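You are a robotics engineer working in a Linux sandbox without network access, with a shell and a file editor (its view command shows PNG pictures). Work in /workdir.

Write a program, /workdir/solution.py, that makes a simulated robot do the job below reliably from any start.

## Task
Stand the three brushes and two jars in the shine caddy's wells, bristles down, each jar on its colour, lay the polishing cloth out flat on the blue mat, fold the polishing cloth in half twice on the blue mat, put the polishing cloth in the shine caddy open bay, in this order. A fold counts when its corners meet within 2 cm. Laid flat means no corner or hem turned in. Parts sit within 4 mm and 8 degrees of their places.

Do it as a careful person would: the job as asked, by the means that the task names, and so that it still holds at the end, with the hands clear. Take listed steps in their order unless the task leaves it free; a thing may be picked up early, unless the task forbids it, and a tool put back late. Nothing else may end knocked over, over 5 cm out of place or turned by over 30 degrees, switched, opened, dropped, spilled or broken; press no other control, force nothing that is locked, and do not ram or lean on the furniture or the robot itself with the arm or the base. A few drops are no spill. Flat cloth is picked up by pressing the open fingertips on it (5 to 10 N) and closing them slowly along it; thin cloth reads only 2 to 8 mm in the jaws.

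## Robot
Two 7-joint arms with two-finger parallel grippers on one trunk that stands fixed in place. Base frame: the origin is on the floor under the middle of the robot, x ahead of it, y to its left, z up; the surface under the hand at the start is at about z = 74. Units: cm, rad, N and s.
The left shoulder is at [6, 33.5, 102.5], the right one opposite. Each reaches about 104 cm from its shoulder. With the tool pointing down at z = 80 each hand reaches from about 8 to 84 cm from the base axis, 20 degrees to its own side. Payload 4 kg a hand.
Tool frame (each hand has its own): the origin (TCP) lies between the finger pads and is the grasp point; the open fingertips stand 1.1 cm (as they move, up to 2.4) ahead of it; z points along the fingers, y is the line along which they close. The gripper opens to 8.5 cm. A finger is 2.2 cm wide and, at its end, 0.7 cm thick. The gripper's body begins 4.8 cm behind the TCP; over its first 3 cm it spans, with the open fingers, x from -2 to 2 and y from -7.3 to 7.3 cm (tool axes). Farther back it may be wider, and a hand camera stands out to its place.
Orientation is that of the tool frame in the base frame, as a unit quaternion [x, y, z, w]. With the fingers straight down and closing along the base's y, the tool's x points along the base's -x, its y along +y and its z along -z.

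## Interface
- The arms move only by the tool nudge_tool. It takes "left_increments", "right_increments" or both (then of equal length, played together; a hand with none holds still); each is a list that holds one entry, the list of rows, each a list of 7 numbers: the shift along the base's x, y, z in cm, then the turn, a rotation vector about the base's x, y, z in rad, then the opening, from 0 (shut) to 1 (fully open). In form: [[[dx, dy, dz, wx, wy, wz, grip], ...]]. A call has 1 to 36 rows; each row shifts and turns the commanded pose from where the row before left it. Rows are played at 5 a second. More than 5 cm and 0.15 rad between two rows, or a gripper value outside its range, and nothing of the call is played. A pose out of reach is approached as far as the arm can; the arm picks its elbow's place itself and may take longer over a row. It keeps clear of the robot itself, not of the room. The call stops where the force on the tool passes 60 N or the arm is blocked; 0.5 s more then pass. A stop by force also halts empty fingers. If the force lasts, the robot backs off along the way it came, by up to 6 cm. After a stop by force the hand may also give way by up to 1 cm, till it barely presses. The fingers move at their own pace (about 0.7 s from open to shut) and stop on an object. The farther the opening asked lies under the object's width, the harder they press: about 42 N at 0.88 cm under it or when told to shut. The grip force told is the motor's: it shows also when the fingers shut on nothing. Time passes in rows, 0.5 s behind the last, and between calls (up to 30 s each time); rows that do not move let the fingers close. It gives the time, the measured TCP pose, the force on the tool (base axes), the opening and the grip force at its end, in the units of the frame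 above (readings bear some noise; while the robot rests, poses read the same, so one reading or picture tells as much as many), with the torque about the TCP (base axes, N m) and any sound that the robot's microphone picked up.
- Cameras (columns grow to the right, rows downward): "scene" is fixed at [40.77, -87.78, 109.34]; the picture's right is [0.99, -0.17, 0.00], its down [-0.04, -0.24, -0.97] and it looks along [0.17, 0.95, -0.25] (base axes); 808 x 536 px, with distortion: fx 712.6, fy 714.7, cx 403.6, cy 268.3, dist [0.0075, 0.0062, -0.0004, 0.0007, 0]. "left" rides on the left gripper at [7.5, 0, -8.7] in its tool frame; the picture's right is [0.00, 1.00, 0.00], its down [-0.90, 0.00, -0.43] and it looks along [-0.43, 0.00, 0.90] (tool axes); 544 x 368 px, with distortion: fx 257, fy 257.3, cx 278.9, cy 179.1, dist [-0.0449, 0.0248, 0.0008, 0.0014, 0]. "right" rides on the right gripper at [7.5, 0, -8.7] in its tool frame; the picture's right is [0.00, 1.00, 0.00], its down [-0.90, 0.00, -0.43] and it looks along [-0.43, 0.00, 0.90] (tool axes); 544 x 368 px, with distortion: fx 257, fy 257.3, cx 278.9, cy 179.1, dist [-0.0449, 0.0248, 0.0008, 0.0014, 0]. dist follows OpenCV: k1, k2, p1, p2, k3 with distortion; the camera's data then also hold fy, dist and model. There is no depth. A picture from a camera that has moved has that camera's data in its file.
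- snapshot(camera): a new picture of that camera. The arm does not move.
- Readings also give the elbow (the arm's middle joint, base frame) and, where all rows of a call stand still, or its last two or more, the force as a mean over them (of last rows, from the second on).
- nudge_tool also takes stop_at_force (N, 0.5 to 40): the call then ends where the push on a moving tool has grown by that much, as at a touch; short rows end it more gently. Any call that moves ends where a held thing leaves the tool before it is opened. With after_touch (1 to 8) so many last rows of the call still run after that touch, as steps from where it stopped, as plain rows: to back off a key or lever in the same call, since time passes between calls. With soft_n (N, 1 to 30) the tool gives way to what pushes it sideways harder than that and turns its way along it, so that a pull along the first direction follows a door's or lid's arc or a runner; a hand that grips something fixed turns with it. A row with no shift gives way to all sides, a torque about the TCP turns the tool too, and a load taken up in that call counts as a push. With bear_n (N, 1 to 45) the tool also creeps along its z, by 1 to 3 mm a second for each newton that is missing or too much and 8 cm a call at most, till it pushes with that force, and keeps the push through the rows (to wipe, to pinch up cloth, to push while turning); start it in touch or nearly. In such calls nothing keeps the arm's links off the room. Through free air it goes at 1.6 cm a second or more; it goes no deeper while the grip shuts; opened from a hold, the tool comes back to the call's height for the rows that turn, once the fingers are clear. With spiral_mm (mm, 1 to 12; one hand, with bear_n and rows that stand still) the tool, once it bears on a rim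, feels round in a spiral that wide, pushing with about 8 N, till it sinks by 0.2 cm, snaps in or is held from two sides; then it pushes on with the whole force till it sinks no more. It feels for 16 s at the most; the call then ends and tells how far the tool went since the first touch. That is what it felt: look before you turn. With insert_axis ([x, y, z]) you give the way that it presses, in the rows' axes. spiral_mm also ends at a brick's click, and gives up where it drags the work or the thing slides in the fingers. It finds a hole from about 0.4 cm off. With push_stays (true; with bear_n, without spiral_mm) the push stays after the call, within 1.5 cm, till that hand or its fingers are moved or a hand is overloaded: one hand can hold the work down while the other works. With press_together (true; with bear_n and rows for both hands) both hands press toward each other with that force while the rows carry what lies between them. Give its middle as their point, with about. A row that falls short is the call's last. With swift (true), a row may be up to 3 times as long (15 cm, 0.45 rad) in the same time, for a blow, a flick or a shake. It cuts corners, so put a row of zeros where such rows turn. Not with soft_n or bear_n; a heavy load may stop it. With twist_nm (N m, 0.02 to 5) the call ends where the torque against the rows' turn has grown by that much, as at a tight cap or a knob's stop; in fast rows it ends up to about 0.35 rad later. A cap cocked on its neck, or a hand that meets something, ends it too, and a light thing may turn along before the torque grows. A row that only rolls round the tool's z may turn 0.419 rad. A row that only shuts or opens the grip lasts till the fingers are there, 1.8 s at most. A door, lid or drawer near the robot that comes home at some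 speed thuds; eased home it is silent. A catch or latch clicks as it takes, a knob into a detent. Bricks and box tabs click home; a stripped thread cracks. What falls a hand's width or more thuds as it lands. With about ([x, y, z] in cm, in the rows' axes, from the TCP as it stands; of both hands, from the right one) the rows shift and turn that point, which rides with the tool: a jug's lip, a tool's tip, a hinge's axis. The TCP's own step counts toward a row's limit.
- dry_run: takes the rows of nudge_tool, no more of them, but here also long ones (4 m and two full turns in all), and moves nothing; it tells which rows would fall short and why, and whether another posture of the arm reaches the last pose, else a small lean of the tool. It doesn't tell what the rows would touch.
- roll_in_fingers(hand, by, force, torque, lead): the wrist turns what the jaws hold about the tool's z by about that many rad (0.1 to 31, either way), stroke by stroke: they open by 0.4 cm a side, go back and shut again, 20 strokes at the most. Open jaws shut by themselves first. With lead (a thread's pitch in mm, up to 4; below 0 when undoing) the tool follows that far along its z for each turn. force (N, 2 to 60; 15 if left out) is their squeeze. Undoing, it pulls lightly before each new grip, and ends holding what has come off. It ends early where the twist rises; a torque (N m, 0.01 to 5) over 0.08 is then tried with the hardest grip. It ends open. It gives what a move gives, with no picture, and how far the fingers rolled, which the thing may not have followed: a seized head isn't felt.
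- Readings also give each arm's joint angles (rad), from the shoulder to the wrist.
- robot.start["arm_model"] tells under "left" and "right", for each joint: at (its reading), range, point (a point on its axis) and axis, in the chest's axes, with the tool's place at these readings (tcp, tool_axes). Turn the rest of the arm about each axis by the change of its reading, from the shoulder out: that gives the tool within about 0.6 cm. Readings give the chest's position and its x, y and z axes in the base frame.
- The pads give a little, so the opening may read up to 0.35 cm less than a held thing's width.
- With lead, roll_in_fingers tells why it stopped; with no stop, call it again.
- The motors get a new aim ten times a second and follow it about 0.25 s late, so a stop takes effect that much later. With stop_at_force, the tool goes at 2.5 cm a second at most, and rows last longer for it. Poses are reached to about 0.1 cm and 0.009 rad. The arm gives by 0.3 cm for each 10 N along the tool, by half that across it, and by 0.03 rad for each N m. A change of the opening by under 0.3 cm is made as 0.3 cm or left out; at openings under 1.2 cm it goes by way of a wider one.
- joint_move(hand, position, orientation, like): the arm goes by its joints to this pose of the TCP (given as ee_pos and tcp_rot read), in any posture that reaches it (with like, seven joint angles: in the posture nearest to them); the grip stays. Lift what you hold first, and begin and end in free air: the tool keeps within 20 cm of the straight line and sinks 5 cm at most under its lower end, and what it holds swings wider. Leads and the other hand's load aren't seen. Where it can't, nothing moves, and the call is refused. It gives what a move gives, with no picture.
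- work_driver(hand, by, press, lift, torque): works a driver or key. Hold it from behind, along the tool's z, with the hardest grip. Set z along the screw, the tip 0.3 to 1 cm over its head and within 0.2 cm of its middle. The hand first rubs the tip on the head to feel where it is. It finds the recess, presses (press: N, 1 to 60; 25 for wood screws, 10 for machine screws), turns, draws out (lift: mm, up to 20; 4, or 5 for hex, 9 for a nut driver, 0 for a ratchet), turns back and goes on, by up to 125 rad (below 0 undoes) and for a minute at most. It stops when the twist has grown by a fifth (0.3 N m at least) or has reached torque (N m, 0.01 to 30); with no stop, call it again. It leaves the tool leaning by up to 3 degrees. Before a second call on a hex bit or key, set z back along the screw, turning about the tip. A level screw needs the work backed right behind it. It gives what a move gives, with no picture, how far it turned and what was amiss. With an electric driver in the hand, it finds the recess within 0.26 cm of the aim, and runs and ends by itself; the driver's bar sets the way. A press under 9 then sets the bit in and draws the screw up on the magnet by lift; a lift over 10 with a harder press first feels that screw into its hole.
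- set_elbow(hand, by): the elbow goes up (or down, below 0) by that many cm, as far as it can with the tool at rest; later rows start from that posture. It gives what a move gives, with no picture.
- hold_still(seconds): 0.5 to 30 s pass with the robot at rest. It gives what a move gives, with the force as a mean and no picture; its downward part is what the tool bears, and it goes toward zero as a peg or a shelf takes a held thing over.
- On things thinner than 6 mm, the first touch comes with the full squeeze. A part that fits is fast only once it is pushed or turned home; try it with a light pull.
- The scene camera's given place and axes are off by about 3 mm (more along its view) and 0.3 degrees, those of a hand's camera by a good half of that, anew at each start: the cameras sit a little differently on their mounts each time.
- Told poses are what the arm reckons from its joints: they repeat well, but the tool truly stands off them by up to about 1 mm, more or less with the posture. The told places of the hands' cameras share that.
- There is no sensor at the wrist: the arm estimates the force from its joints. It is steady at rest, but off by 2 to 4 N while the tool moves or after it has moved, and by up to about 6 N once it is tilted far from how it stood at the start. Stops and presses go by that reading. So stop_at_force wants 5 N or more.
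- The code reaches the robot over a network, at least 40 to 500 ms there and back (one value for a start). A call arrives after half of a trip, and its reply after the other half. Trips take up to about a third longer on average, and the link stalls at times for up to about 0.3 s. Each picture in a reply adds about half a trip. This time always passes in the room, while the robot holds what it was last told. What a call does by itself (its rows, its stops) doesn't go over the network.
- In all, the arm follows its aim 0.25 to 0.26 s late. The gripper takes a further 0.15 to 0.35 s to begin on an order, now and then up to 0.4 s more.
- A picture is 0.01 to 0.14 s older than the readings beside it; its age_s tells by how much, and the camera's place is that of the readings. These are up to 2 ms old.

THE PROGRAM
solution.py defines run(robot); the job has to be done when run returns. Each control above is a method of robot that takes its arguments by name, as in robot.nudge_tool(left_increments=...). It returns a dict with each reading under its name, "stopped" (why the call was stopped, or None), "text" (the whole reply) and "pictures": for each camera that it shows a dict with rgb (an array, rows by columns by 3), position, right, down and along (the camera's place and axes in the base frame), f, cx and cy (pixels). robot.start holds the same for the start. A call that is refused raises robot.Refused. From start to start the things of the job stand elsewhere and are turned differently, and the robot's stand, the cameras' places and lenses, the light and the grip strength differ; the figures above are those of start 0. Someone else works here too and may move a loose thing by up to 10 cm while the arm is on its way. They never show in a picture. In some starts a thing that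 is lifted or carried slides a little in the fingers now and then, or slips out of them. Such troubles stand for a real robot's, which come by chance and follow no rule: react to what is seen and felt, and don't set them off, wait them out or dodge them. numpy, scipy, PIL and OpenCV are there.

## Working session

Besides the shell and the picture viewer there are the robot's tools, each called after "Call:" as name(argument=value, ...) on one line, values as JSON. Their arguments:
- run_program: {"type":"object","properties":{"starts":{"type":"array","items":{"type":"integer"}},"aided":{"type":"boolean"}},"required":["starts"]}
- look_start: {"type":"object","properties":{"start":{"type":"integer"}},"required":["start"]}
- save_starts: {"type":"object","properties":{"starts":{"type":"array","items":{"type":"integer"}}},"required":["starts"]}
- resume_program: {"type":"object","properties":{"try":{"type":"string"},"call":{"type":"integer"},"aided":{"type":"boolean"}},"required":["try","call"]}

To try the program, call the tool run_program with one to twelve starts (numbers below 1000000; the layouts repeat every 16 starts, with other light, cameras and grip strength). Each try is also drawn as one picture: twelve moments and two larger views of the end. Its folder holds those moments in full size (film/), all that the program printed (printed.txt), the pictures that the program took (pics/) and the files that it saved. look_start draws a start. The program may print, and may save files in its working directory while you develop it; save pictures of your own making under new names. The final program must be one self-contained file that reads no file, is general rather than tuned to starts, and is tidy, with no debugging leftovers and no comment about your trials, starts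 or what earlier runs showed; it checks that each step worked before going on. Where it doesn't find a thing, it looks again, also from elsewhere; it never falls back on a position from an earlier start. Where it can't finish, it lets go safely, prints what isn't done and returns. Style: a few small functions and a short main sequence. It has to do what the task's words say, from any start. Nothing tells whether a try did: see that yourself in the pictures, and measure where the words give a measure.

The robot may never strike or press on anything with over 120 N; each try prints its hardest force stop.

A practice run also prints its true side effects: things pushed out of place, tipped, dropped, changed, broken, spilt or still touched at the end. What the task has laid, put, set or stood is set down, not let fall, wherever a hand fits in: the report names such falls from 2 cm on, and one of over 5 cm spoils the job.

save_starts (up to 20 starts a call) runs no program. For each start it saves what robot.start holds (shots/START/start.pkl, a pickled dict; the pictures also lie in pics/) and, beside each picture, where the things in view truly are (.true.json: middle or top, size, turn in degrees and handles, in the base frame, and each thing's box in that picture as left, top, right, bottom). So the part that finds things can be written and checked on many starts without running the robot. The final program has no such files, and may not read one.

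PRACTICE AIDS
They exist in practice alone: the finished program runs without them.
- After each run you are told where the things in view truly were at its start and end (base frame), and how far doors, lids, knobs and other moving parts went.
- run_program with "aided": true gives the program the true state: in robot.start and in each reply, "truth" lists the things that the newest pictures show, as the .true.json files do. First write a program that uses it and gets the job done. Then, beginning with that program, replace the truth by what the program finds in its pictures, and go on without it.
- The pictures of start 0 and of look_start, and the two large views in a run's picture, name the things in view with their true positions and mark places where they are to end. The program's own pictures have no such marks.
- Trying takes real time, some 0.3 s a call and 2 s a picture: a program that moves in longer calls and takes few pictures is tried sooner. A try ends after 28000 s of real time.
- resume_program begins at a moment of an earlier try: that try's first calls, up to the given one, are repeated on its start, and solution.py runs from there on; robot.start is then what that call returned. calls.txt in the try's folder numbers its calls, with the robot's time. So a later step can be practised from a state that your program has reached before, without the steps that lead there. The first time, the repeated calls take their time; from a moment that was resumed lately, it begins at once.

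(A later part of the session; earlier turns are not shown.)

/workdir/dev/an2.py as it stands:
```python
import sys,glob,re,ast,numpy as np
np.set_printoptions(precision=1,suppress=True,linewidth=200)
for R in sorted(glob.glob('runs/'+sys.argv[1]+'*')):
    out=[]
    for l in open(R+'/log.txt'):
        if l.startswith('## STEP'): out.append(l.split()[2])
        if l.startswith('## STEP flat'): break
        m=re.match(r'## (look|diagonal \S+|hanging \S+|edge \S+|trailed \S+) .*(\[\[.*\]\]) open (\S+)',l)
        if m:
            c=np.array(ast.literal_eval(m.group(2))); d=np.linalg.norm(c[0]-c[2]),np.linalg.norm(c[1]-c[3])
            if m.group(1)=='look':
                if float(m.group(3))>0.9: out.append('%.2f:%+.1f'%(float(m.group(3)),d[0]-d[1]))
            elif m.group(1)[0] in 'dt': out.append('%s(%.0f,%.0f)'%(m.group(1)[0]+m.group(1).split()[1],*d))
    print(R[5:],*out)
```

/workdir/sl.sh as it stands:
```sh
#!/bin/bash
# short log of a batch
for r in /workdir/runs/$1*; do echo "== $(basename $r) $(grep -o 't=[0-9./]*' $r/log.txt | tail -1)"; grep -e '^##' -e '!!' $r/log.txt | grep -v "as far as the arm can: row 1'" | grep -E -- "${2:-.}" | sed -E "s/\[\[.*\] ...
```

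```bash
cd /workdir; ./sl.sh 063 'deep|STEP|trouble|FAILED|meet|excess|hems|## w|box' 1800
```

```text
== 063_start10 t=507.2/1280
deep False;STEP None;w l 0.27;w r 0.24;w r 0.19;STEP None;w r 0.24;w l 0.19;w r 0.16;STEP right;w r 0.76;w l 0.24;STEP laid;STEP ironed;meet ironed o0.94;box ironed [73.5 5.1] [32.2 24. 31.5 25. ] [0.2 1.1 0.1 1. ] [25.3 33.4] 779;excess 1.5;meet pulled o0.97;STEP squared;meet squared o0.97;box squared [73.5 5. ] [32.5 24.9 31.9 25.4] [0. 1.3 0.1 0.9] [25.5 32.8] 807;excess 0.1;STEP flat;w r 0.19;w l 0.19;meet hang1 21=2.4 30=0.9 o0.12;STEP f1;meet f1 21=1.7 30=1.2 o0.5;box f1 [69.9 2.7] [33.1 12.5 32.2 13. ] [0.5 0.6 0. 0.1] [13.2 33.5] 417;hems [ 0.25 0.25 0.25 -0. 0.25 0.25 0.25];meet hems 21=1.7 30=1.2 o0.5;hems [-0. 0.25 0.4 0.5 0.25 0.25 0.25];meet hems 21=1.7 30=1.2 o0.5;w l 0.24;box hand pinched [70. 2.8] [31.9 13. 32.6 12.9] [0.2 0. 0.4 1.1] [14.4 33.9] 419;w r 0.43;meet took2 21=1.8 30=1.4 o0.48;meet hang 10=4.0 20=7.4 21=5.8 30=5.6 31=5.7 32=3.4 o0.09;STEP f2;meet f2 10=3.0 20=5.5 21=4.3 30=4.7 31=4.4 32=2.8 o0.27;box f2 [64.9 1.7] [18.6 12.3 16.7 14.2] [2.4 0.5 0.2 0.4] [14.1 18.5] 227;STEP f2p;meet f2p 10=3.1 20=5.8 21=4.3 30=4.5 31=4.3 32=2.7 o0.27;box f2p [64.9 1.7] [18.7 12.3 16.8 14.2] [2.5 0.3 0.2 0.4] [14.1 18.5] 226;

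== 063_start11 t=629.0/1830
deep False;STEP None;w l 0.2;w r 0.32;w l 0.4;w r 0.0;w r 0.24;w l 0.32;trouble the cloth does not open;STEP None;w l 0.24;w r 0.24;w l 0.0;w l 0.2;w r 0.2;w l 0.12;w l 0.28;trouble the cloth slipped out of the fingers;STEP None;w l 0.24;w r 0.28;w l 0.2;w r 0.28;w l 0.4;w l 0.16;STEP left;w r 0.24;w l 0.16;STEP laid;meet laid o0.86;box laid [71. 3.3] [32.1 21.9 31.4 22.8] [0.7 0.9 0. 0.2] [23.5 33.4] 710;FAILED the cloth could not be laid flat;

== 063_start12 t=666.8/1578
deep True;STEP None;w l 0.25;w r 0.2;w l 0.03;w l 0.2;STEP left;w r 0.25;w l 0.2;STEP left;w r 0.2;w l 0.25;STEP right;w r 0.2;w l 0.17;STEP laid;meet laid o0.98;box laid [69. 9.] [32.7 25.4 32.3 25.1] [0.5 0.3 1.8 0.6] [25.6 33.1] 815;STEP ironed;meet ironed o0.98;box ironed [71.6 10.9] [32.2 25.1 32.2 25.6] [0.1 0.3 1.9 0.7] [25.8 32.7] 812;excess -0.6;STEP flat;w r 0.2;w l 0.25;meet hang1 21=0.7 30=2.9 o0.15;STEP f1;meet f1 21=0.4 30=2.1 o0.51;box f1 [70. 7.5] [32.8 12.8 32.3 12.8] [0.5 0.7 0.1 0.1] [13.1 33. ] 415;hems [-0. -0. -0. -0. -0. -0. -0.];meet hems 21=0.4 30=2.1 o0.51;hems [-0. -0. -0. -0. -0. -0. -0.];meet hems 21=0.5 30=2.0 o0.49;hems [-0. -0. -0. -0. -0. -0. -0.];meet hems 21=0.5 30=2.1 o0.5;w l 0.25;box hand pinched [69.8 7. ] [31.2 12.6 33. 12.7] [0. 0.1 1.2 1.7] [14.2 34.7] 400;w r 0.2;meet took2 21=1.5 30=1.8 o0.45;meet hang 10=0.7 32=6.1 o0.12;STEP f2;meet f2 10=0.6 o0.32;box f2 [64.8 5.2] [16. 13.9 18.8 19.3] [0.1 0.4 0.9 3.9] [18.2 18.8] 267;STEP f2p;meet f2p 10=2.6 o0.34;box f2p [66. 5.7] [16.9 15.4 17.8 20. ] [0.3 0.5 1.9 2.8] [17.7 19.4] 287;

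== 063_start13 t=521.5/1259
deep False;STEP None;w r 0.32;w l 0.24;w r 0.28;w l 0.24;STEP left;w r 0.2;w l 0.2;STEP right;w r 0.16;w l 0.2;STEP laid;STEP ironed;meet ironed o0.99;box ironed [73.4 9.3] [32. 25. 32.5 25.6] [0.4 0.1 0.1 0.2] [25.8 33.1] 818;excess 1.2;meet pulled o0.99;STEP squared;meet squared o1.0;box squared [73.5 9.2] [32.5 25.3 32.6 25.3] [0.5 0.3 0.1 0.3] [25.8 33.1] 824;excess 0.1;STEP flat;w r 0.28;w l 0.2;meet hang1 21=1.4 30=5.4 o0.19;STEP f1;meet f1 21=1.0 30=0.7 o0.49;box f1 [69.9 7.1] [33.2 12.6 32.2 12.6] [0.7 0.6 0. 0.9] [13. 33.1] 408;hems [-0. -0. -0. -0. 0.25 -0. -0. ];meet hems 21=1.0 30=0.7 o0.49;hems [-0. -0. 0.25 0.25 0.25 -0. -0. ];meet hems 21=1.0 30=0.6 o0.51;hems [-0. 0.25 0.25 0.25 0.25 -0. 0.25];meet hems 21=1.0 30=0.7 o0.51;w l 0.36;box hand pinched [69.7 7.4] [31.2 12.6 33.2 12.7] [0.1 0. 0.4 1.2] [13.8 33.1] 401;w r 0.24;meet took2 21=1.3 30=0.5 o0.46;meet hang 10=2.9 20=3.2 21=1.8 30=2.2 31=1.4 32=1.5 o0.09;STEP f2;meet f2 10=2.8 20=0.6 21=2.3 30=0.8 31=3.1 32=1.1 o0.25;box f2 [64.6 8. ] [16.1 12.3 16.2 13.4] [0.6 0.5 0.8 0.5] [13.2 16.4] 205;STEP f2p;meet f2p 10=3.1 20=0.8 21=2.3 30=0.8 31=3.2 32=1.2 o0.25;box f2p [64.7 8.1] [16.1 12.5 16.4 13.2] [0.5 0.4 0.9 0.4] [13.1 16.6] 206;

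== 063_start14 t=587.9/1525
deep False;STEP None;w l 0.24;w r 0.16;w l 0.4;w r 0.24;w l 0.16;STEP None;w r 0.43;w l 0.2;w r 0.2;STEP near;w l 0.0;w l 0.2;w r 0.2;STEP left;w r 0.2;w l 0.12;w l 0.16;STEP laid;meet laid o0.95;box laid [69.1 3.1] [32.3 25.8 32.3 24.3] [0.1 0.4 0.6 0.1] [25.5 32.7] 803;STEP ironed;meet ironed o0.99;box ironed [67.1 5.1] [32.5 25.7 32.3 25. ] [0.1 0.2 0.5 0.2] [25.7 32.8] 820;excess 0.0;STEP flat;w r 0.2;w l 0.2;meet hang1 21=2.3 30=2.9 o0.11;STEP f1;meet f1 21=0.8 30=1.3 o0.5;box f1 [69.7 2.5] [33.1 13. 32.5 12.8] [0.4 0.8 0.2 0. ] [13.2 33.1] 420;hems [-0. -0. -0. -0. -0. 0.25 0.25];meet hems 21=0.8 30=1.3 o0.5;hems [-0. -0. 0.25 0.25 0.25 0.25 0.25];meet hems 21=1.0 30=1.4 o0.5;hems [-0. -0. 0.25 0.45 0.25 0.25 0.25];meet hems 21=1.0 30=1.4 o0.5;w l 0.2;box hand pinched [69.5 2.7] [31.4 12.8 33.5 12.5] [0. 0. 0.4 0.8] [14.2 33.7] 410;w r 0.2;meet took2 21=1.3 30=1.7 o0.47;meet hang 10=6.6 32=5.3 o0.15;STEP f2;meet f2 10=4.6 32=4.1 o0.31;box f2 [64.6 0.4] [16. 13.1 18.6 19.4] [0. 0.8 0.9 3.7] [18.4 19.1] 254;STEP f2p;meet f2p 10=4.7 32=4.2 o0.32;box f2p [64.6 0.6] [16. 14.5 18. 18.7] [0.1 1.1 1.5 3.2] [18.7 19.1] 256;

== 063_start2 t=417.1/1022
deep True;STEP None;w l 0.43;w r 0.26;w r 0.0;w r 0.23;STEP right;w r 0.2;w l 0.26;STEP laid;STEP ironed;meet ironed o1.0;box ironed [70.8 4.5] [32.3 25.6 32.6 25.2] [0.1 0.1 0.4 0.9] [25.7 32.7] 819;excess 0.5;STEP flat;w r 0.2;w l 0.2;meet hang1 21=3.5 30=2.3 o0.13;STEP f1;meet f1 21=1.2 30=2.3 o0.49;box f1 [69.3 2. ] [34. 12.8 31.9 12.9] [1.4 0.9 0.1 0.4] [13.2 33.7] 419;hems [-0. -0. -0. -0. -0. -0. -0.];meet hems 21=1.2 30=2.3 o0.49;hems [-0. -0. -0. -0. -0. -0. -0.];meet hems 21=1.3 30=2.3 o0.5;hems [-0. -0. -0. -0. -0. -0. -0.];meet hems 21=1.3 30=2.3 o0.48;w l 0.2;box hand pinched [69.2 1.8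] [32.1 12.6 32.5 12.6] [0.5 0.3 1. 0.9] [13.4 34.2] 396;w r 0.2;meet took2 21=2.2 30=2.4 o0.46;meet hang 10=1.5 o0.12;STEP f2;meet f2 10=1.3 32=7.9 o0.31;box f2 [64.4 0.2] [15.4 12. 19.5 20.6] [0. 0.3 0. 2. ] [17.4 19.7] 261;STEP f2p;meet f2p 10=2.7 32=7.7 o0.32;box f2p [65.2 0.8] [16.1 11.4 18.9 21.6] [0.2 0.3 0. 1.4] [16.9 20.5] 269;

== 063_start3 t=414.4/1043
deep True;STEP None;w r 0.23;w l 0.2;w r 0.23;w r 0.12;w r 0.2;STEP near;w l 0.0;trouble the cloth could not be pinched;STEP None;w r 0.2;w l 0.17;STEP left;w r 0.2;w l 0.17;STEP laid;meet laid o0.86;box laid [70.1 14.8] [32.1 21.5 31.1 23.3] [0.6 0.8 0.3 0.2] [23.1 32.1] 702;FAILED the cloth could not be laid flat;

== 063_start4 t=715.3/1867
deep False;STEP None;w r 0.31;w l 0.0;w l 0.23;w r 0.13;w r 0.29;w l 0.44;w l 0.21;STEP None;w l 0.0;w l 0.23;w r 0.23;w l 0.29;w r 0.39;w l 0.29;STEP left;w r 0.16;w l 0.81;STEP laid;STEP ironed;meet ironed o0.95;box ironed [73.7 16. ] [31.2 25.7 33.1 25.6] [0.1 0.2 0.2 0.1] [25.9 33.2] 828;excess -0.5;STEP flat;w r 0.21;w l 0.21;meet hang1 21=6.2 30=2.1 o0.14;STEP f1;meet f1 21=2.3 30=0.8 o0.49;box f1 [70. 12.5] [32.7 12.9 32.6 12.9] [0.5 0.6 0. 0. ] [13.4 33.3] 422;hems [-0. -0. -0. -0. 0.25 0.25 0.75];meet hems 21=2.3 30=0.8 o0.49;hems [-0. -0. -0. -0. 0.25 0.25 0.75];meet hems 21=2.5 30=0.8 o0.48;hems [-0. -0. -0. -0. 0.3 0.35 0.9 ];meet hems 21=2.7 30=0.7 o0.48;w l 0.23;box hand pinched [70. 12.3] [32. 12.3 32.9 12.3] [0.2 0.1 0.7 0.9] [13.9 34.5] 401;w r 0.23;meet took2 21=3.7 30=1.1 o0.46;meet hang 10=5.5 32=2.1 o0.1;STEP f2;meet f2 10=4.7 21=6.9 31=7.0 32=1.7 o0.27;box f2 [64.8 11.9] [18. 12.6 16.8 14.9] [2.2 1.1 0. 0.5] [15.1 19.5] 226;STEP f2p;meet f2p 10=4.6 21=5.1 31=5.7 32=1.7 o0.27;box f2p [64.7 11.9] [17.3 13. 17.1 14.3] [1.5 1.1 0.1 0.5] [14.7 19.2] 224;

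== 063_start5 t=467.4/1255
deep False;STEP None;w l 0.24;w r 0.12;w r 0.36;w l 0.24;w r 0.24;w r 0.16;STEP right;w r 0.16;w l 0.2;STEP laid;STEP ironed;meet ironed o1.0;box ironed [69. 6.2] [32.3 25.6 32.6 24.9] [0.1 0.1 0.1 0. ] [25.7 33. ] 821;excess 0.7;STEP flat;w r 0.2;w l 0.2;meet hang1 21=1.8 30=0.5 o0.12;STEP f1;meet f1 21=0.6 30=0.7 o0.51;box f1 [70.2 2.4] [33. 12.5 32.2 12.9] [0.4 0.4 0.1 0.2] [13.1 33.2] 414;hems [-0. -0. -0. -0. -0. -0. -0.];meet hems 21=0.6 30=0.7 o0.51;hems [-0. -0. 0.25 0.35 0.25 -0. -0. ];meet hems 21=0.7 30=0.6 o0.5;hems [-0. -0. 0.45 0.85 0.75 0.25 0.25];meet hems 21=0.8 30=0.7 o0.51;w l 0.36;box hand pinched [69.9 1.9] [30. 12.5 33.3 12.5] [0.1 0.1 0.8 0.9] [14.1 32.8] 391;w r 0.2;meet took2 21=0.8 30=0.6 o0.44;meet hang 10=2.4 20=2.1 21=1.3 30=1.1 31=2.5 32=1.6 o0.09;STEP f2;meet f2 10=2.0 20=1.0 21=1.8 30=1.1 31=2.2 32=1.3 o0.26;box f2 [64.7 2.5] [16.7 12.2 16.4 13.3] [0.4 1.1 0.1 0.5] [13.1 16.9] 207;STEP f2p;meet f2p 10=2.2 20=0.9 21=1.9 30=0.9 31=2.4 32=1.1 o0.25;box f2p [64.9 2.4] [16.9 12.3 16.3 13.3] [0.2 1. 0. 0.6] [13.2 16.9] 209;

== 063_start6 t=576.7/1356
deep True;STEP None;w r 0.29;w l 0.72;w l 0.23;STEP left;w r 0.29;w l 0.29;STEP left;w r 0.23;w l 0.2;STEP near;w l 0.0;w l 0.23;w r 0.29;STEP laid;meet laid o0.96;box laid [70.2 3.8] [32.7 25. 31.4 25.9] [0.5 0.3 0.6 0.5] [25.9 32.7] 809;STEP ironed;meet ironed o0.97;box ironed [72.7 6.1] [32.4 25.3 32.3 25.4] [0.2 0.2 0.1 0.3] [25.8 33.1] 821;excess 0.8;meet pulled o0.98;STEP squared;meet squared o0.98;box squared [72.6 6.1] [32.5 25.5 32.6 25.4] [0.1 0.2 0.1 0.3] [26. 33.] 830;excess -0.2;STEP flat;w r 0.2;w l 0.23;meet hang1 21=1.3 30=0.9 o0.12;STEP f1;meet f1 21=0.2 30=0.5 o0.51;box f1 [70.2 2.7] [32.9 12.5 32.6 13.1] [0.7 0.3 0. 0.1] [13.3 33.1] 421;hems [-0. -0. -0.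 -0. -0. -0. -0.];meet hems 21=0.2 30=0.5 o0.51;hems [-0. -0. 0.4 0.45 0.25 -0. -0. ];meet hems 21=0.2 30=0.6 o0.51;w l 0.4;box hand pinched [69.9 2.6] [30.4 12.5 33. 13. ] [0.3 0.2 0.7 1. ] [13.9 33. ] 401;w r 0.36;meet took2 21=0.2 30=0.7 o0.46;meet hang 10=1.4 20=2.7 21=1.6 30=0.9 31=1.3 32=2.4 o0.08;STEP f2;meet f2 10=0.9 20=0.9 21=0.3 30=1.0 31=1.5 32=1.5 o0.26;box f2 [64.6 2.6] [16.7 12.9 15.8 13.5] [0.5 0.8 0.2 0.2] [13.5 16.6] 213;STEP f2p;meet f2p 10=0.5 20=0.4 21=0.2 30=1.0 31=1.4 32=1.4 o0.26;box f2p [65. 2.8] [16.8 13. 16.2 13. ] [0.4 0.7 0.2 0.1] [13.2 16.8] 213;

== 063_start7 t=437.1/1336
deep False;STEP None;w l 0.29;w r 0.29;w l 0.2;w r 0.2;w l 0.23;w l 0.0;w l 0.2;STEP None;w l 0.2;w r 0.2;w l 0.16;STEP near;w l 0.0;w l 0.29;w r 0.2;STEP right;w r 0.2;w l 0.16;STEP laid;meet laid o0.95;box laid [67.7 4.1] [32.4 25.3 31.7 24.6] [0.9 0.9 1.2 0.2] [26. 32.7] 796;FAILED the cloth could not be laid flat;

== 063_start8 t=415.9/955
deep False;STEP None;w l 0.24;w r 0.32;w r 0.0;w r 0.2;STEP near;w l 0.12;w l 0.2;w r 0.2;STEP right;w r 0.2;w l 0.2;STEP laid;STEP ironed;meet ironed o0.95;box ironed [72.5 4.6] [32.2 24.8 31.9 25. ] [0.1 1. 0.1 0.1] [25.3 33.9] 799;excess 1.7;meet pulled o0.99;STEP squared;meet squared o0.99;box squared [72.5 4.7] [32.3 25.5 32.6 25.5] [0.3 1.2 0.1 0.1] [25.7 33.3] 826;excess 0.2;STEP flat;w r 0.2;w l 0.2;meet hang1 21=2.6 30=0.2 o0.12;STEP f1;meet f1 21=2.0 30=0.4 o0.51;box f1 [69.9 2.4] [33.3 12.9 32.6 12.9] [0.5 0.7 0. 0.1] [13.4 33.5] 425;hems [-0. -0. -0. -0. -0. -0. -0.];meet hems 21=2.0 30=0.4 o0.51;hems [ 1.1 0.25 -0. -0. -0. -0. -0. ];meet hems 21=2.1 30=0.3 o0.5;hems [ 1.05 0.25 0.3 0.75 0.35 -0. -0. ];meet hems 21=2.3 30=0.4 o0.5;w l 0.24;box hand pinched [69.8 2.2] [30.8 13. 33. 12.6] [0.3 0.1 0.4 1.1] [13.9 33. ] 401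;w r 0.2;meet took2 21=3.0 30=0.3 o0.45;meet hang 10=6.0 20=6.0 21=2.9 30=2.2 31=6.0 32=5.5 o0.11;STEP f2;meet f2 10=4.0 20=1.2 21=4.8 30=1.8 31=4.8 32=1.0 o0.26;box f2 [64.7 1.8] [17.6 12.7 15.8 13.2] [0.9 1. 0.4 0.3] [13.2 17.3] 213;STEP f2p;meet f2p 10=4.0 20=1.4 21=4.9 30=1.9 31=4.9 32=0.8 o0.26;box f2p [64.7 1.8] [17.8 12.9 15.8 13.2] [0.9 1.1 0.4 0.3] [13.3 17.5] 215;
```

```bash
cd /workdir; python3 dev/an1.py 063; python3 dev/an2.py 063; wc -l src/*.py dev/u4.py
```

```text
063_start10  shear far/near 1.9 2.3 z [0.1 0.1 0.3 0.2] pinch off far/near -0.23 1.02 | hang L-R far [ 0.3  0.1 -0.8] near [1.4 1.4 1.4] | f1 L-R far [0.3 1.2 0.1] near [ 1.3 -1.1  0.2] z [1.8 0.3 0.1 1.7]
063_start12  shear far/near -1.0 -3.1 z [0.5 0.1 1.5 0.1] pinch off far/near -0.48 -1.07 | hang L-R far [-0.6  0.  -0.3] near [-2.3  1.  -1.5] | f1 L-R far [-0.2  0.3  0.1] near [-1.7  1.2  0.2] z [0.4 0.3 0.1 0.3]
063_start13  shear far/near 0.1 0.2 z [0.1 0.4 0.6 1.2] pinch off far/near -0.03 -0.04 | hang L-R far [1.2 5.  1.6] near [1.2 0.7 0.2] | f1 L-R far [0.2 0.3 0.6] near [0.8 0.2 0.5] z [0.7 0.6 0.1 0.1]
063_start14  shear far/near 0.0 -0.0 z [0.7 1.  0.6 0.3] pinch off far/near -0.17 -0.57 | hang L-R far [ 0.6  2.2 -0.1] near [0.9 2.8 0.2] | f1 L-R far [0.2 0.2 0.8] near [0.6 0.1 1.1] z [0.9 1.4 0.3 0.1]
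063_start2   shear far/near 2.1 1.0 z [0.1 0.4 0.1 1.1] pinch off far/near -0.88 -0.43 | hang L-R far [ 1.4  0.5 -1.7] near [ 0.7  3.4 -0.7] | f1 L-R far [1.6 1.7 0.1] near [0.8 0.9 0.1] z [0.6 0.4 0.3 0.5]
063_start4   shear far/near -1.1 0.4 z [2.  0.7 0.1 1. ] pinch off far/near 0.43 0.23 | hang L-R far [-2.   5.9  0.5] near [0.1 2.  0.6] | f1 L-R far [-1.6 -0.6  1.5] near [ 0.2 -0.1  0.8] z [2.3 1.2 0.4 0.8]
063_start5   shear far/near 0.4 0.4 z [0.1 0.6 0.1 0.5] pinch off far/near -0.09 -0.07 | hang L-R far [ 0.2  0.4 -0.2] near [0.3 1.7 0.6] | f1 L-R far [0.1 0.2 0.7] near [0.3 0.2 0.5] z [1.3 0.6 0.1 0.6]
063_start6   shear far/near 1.4 0.2 z [0.1 0.2 0.2 2.4] pinch off far/near -0.33 0.00 | hang L-R far [ 0.2  1.2 -0.3] near [0.1 0.7 0.5] | f1 L-R far [0.1 0.1 0.2] near [0.3 0.1 0.4] z [0.3 0.5 0.1 0.1]
063_start8   shear far/near 0.7 2.0 z [0.1 0.9 0.5 0.3] pinch off far/near 0.08 0.74 | hang L-R far [ 0.1  0.1 -0.1] near [1.5 1.6 1.4] | f1 L-R far [0.  0.4 0. ] near [ 1.4 -1.1  0.9] z [1.1 1.  0.1 1.1]
063_start10 None t25.0(24,9) d37.2(39,12) None t30.3(30,2) d35.2(39,8) right 0.94:+3.0 laid 0.94:+4.6 ironed 0.97:+3.3 squared 0.97:+3.3 flat
063_start11 None t30.8(11,28) d30.9(23,36) t29.1(26,29) d27.8(26,33) t28.0(20,28) d34.3(14,38) t31.6(10,31) d34.1(20,38) None t24.7(18,5) d28.6(27,6) t24.6(18,20) d28.2(19,30) t28.6(6,28) d37.2(9,40) None t25.7(25,6) d33.5(35,9) t27.0(27,4) d33.2(36,9) t29.0(27,10) d33.9(36,11) t31.3(31,12) d37.0(37,12) left laid
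063_start12 None t30.0(30,14) d36.6(37,8) left left right 0.98:+2.6 laid 0.98:+3.2 ironed 0.98:+3.2 flat
063_start13 None t19.5(13,13) d27.8(23,13) t30.3(29,7) d37.1(40,7) left 0.92:+2.6 right 0.97:+1.1 laid 0.99:+0.9 ironed 1.00:+0.2 squared 1.00:+0.2 flat
063_start14 None t23.3(22,13) d28.8(32,15) t29.7(29,19) d28.8(32,14) t29.2(28,10) d36.8(39,10) None t27.7(9,27) d36.9(10,38) near 0.92:+2.1 left 0.95:+0.9 laid 0.99:-0.0 ironed 0.99:-0.0 flat
063_start2 None t25.2(25,9) d36.7(39,12) right 0.95:+2.8 laid 1.00:+2.4 ironed 1.00:+2.4 flat
063_start3 None t33.1(29,14) d31.8(36,8) t35.3(35,7) d37.0(39,10) near None t30.0(26,5) d36.8(40,16) 0.95:-2.1 left laid
063_start4 None t25.1(5,25) d32.1(17,35) t25.9(16,25) d34.7(18,37) t33.7(9,33) d36.8(13,39) None t26.5(11,24) d29.4(10,28) t24.0(18,20) d28.9(17,30) t33.0(10,33) d37.0(9,37) left 0.93:+1.0 laid 0.95:+0.5 ironed 0.95:+0.5 flat
063_start5 None t26.7(26,15) d29.3(33,23) t27.4(26,16) d27.6(30,23) t27.3(26,18) d36.9(38,11) right 0.97:+1.2 laid 1.00:+0.6 ironed 1.00:+0.6 flat
063_start6 None t29.4(8,29) d36.6(13,40) left left 0.91:+2.4 near 0.96:+0.2 laid 0.97:+1.9 ironed 0.98:+1.3 squared 0.98:+1.3 flat
063_start7 None t27.8(27,10) d34.1(37,12) t28.7(27,11) d34.1(38,12) t28.3(25,24) d31.9(37,17) t31.5(32,15) d35.0(40,11) None t34.4(33,6) d37.0(39,11) near right 0.95:+4.8 laid
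063_start8 None t29.5(29,22) d36.9(39,25) near 0.91:-0.5 right 0.95:+2.5 laid 0.95:+3.4 ironed 0.99:+2.1 squared 0.99:+2.1 flat
  494 src/cloth.py
  182 src/fold.py
  185 src/motion.py
  227 src/parts.py
  134 src/shapes.py
   74 src/vision.py
   96 dev/u4.py
 1392 total
```

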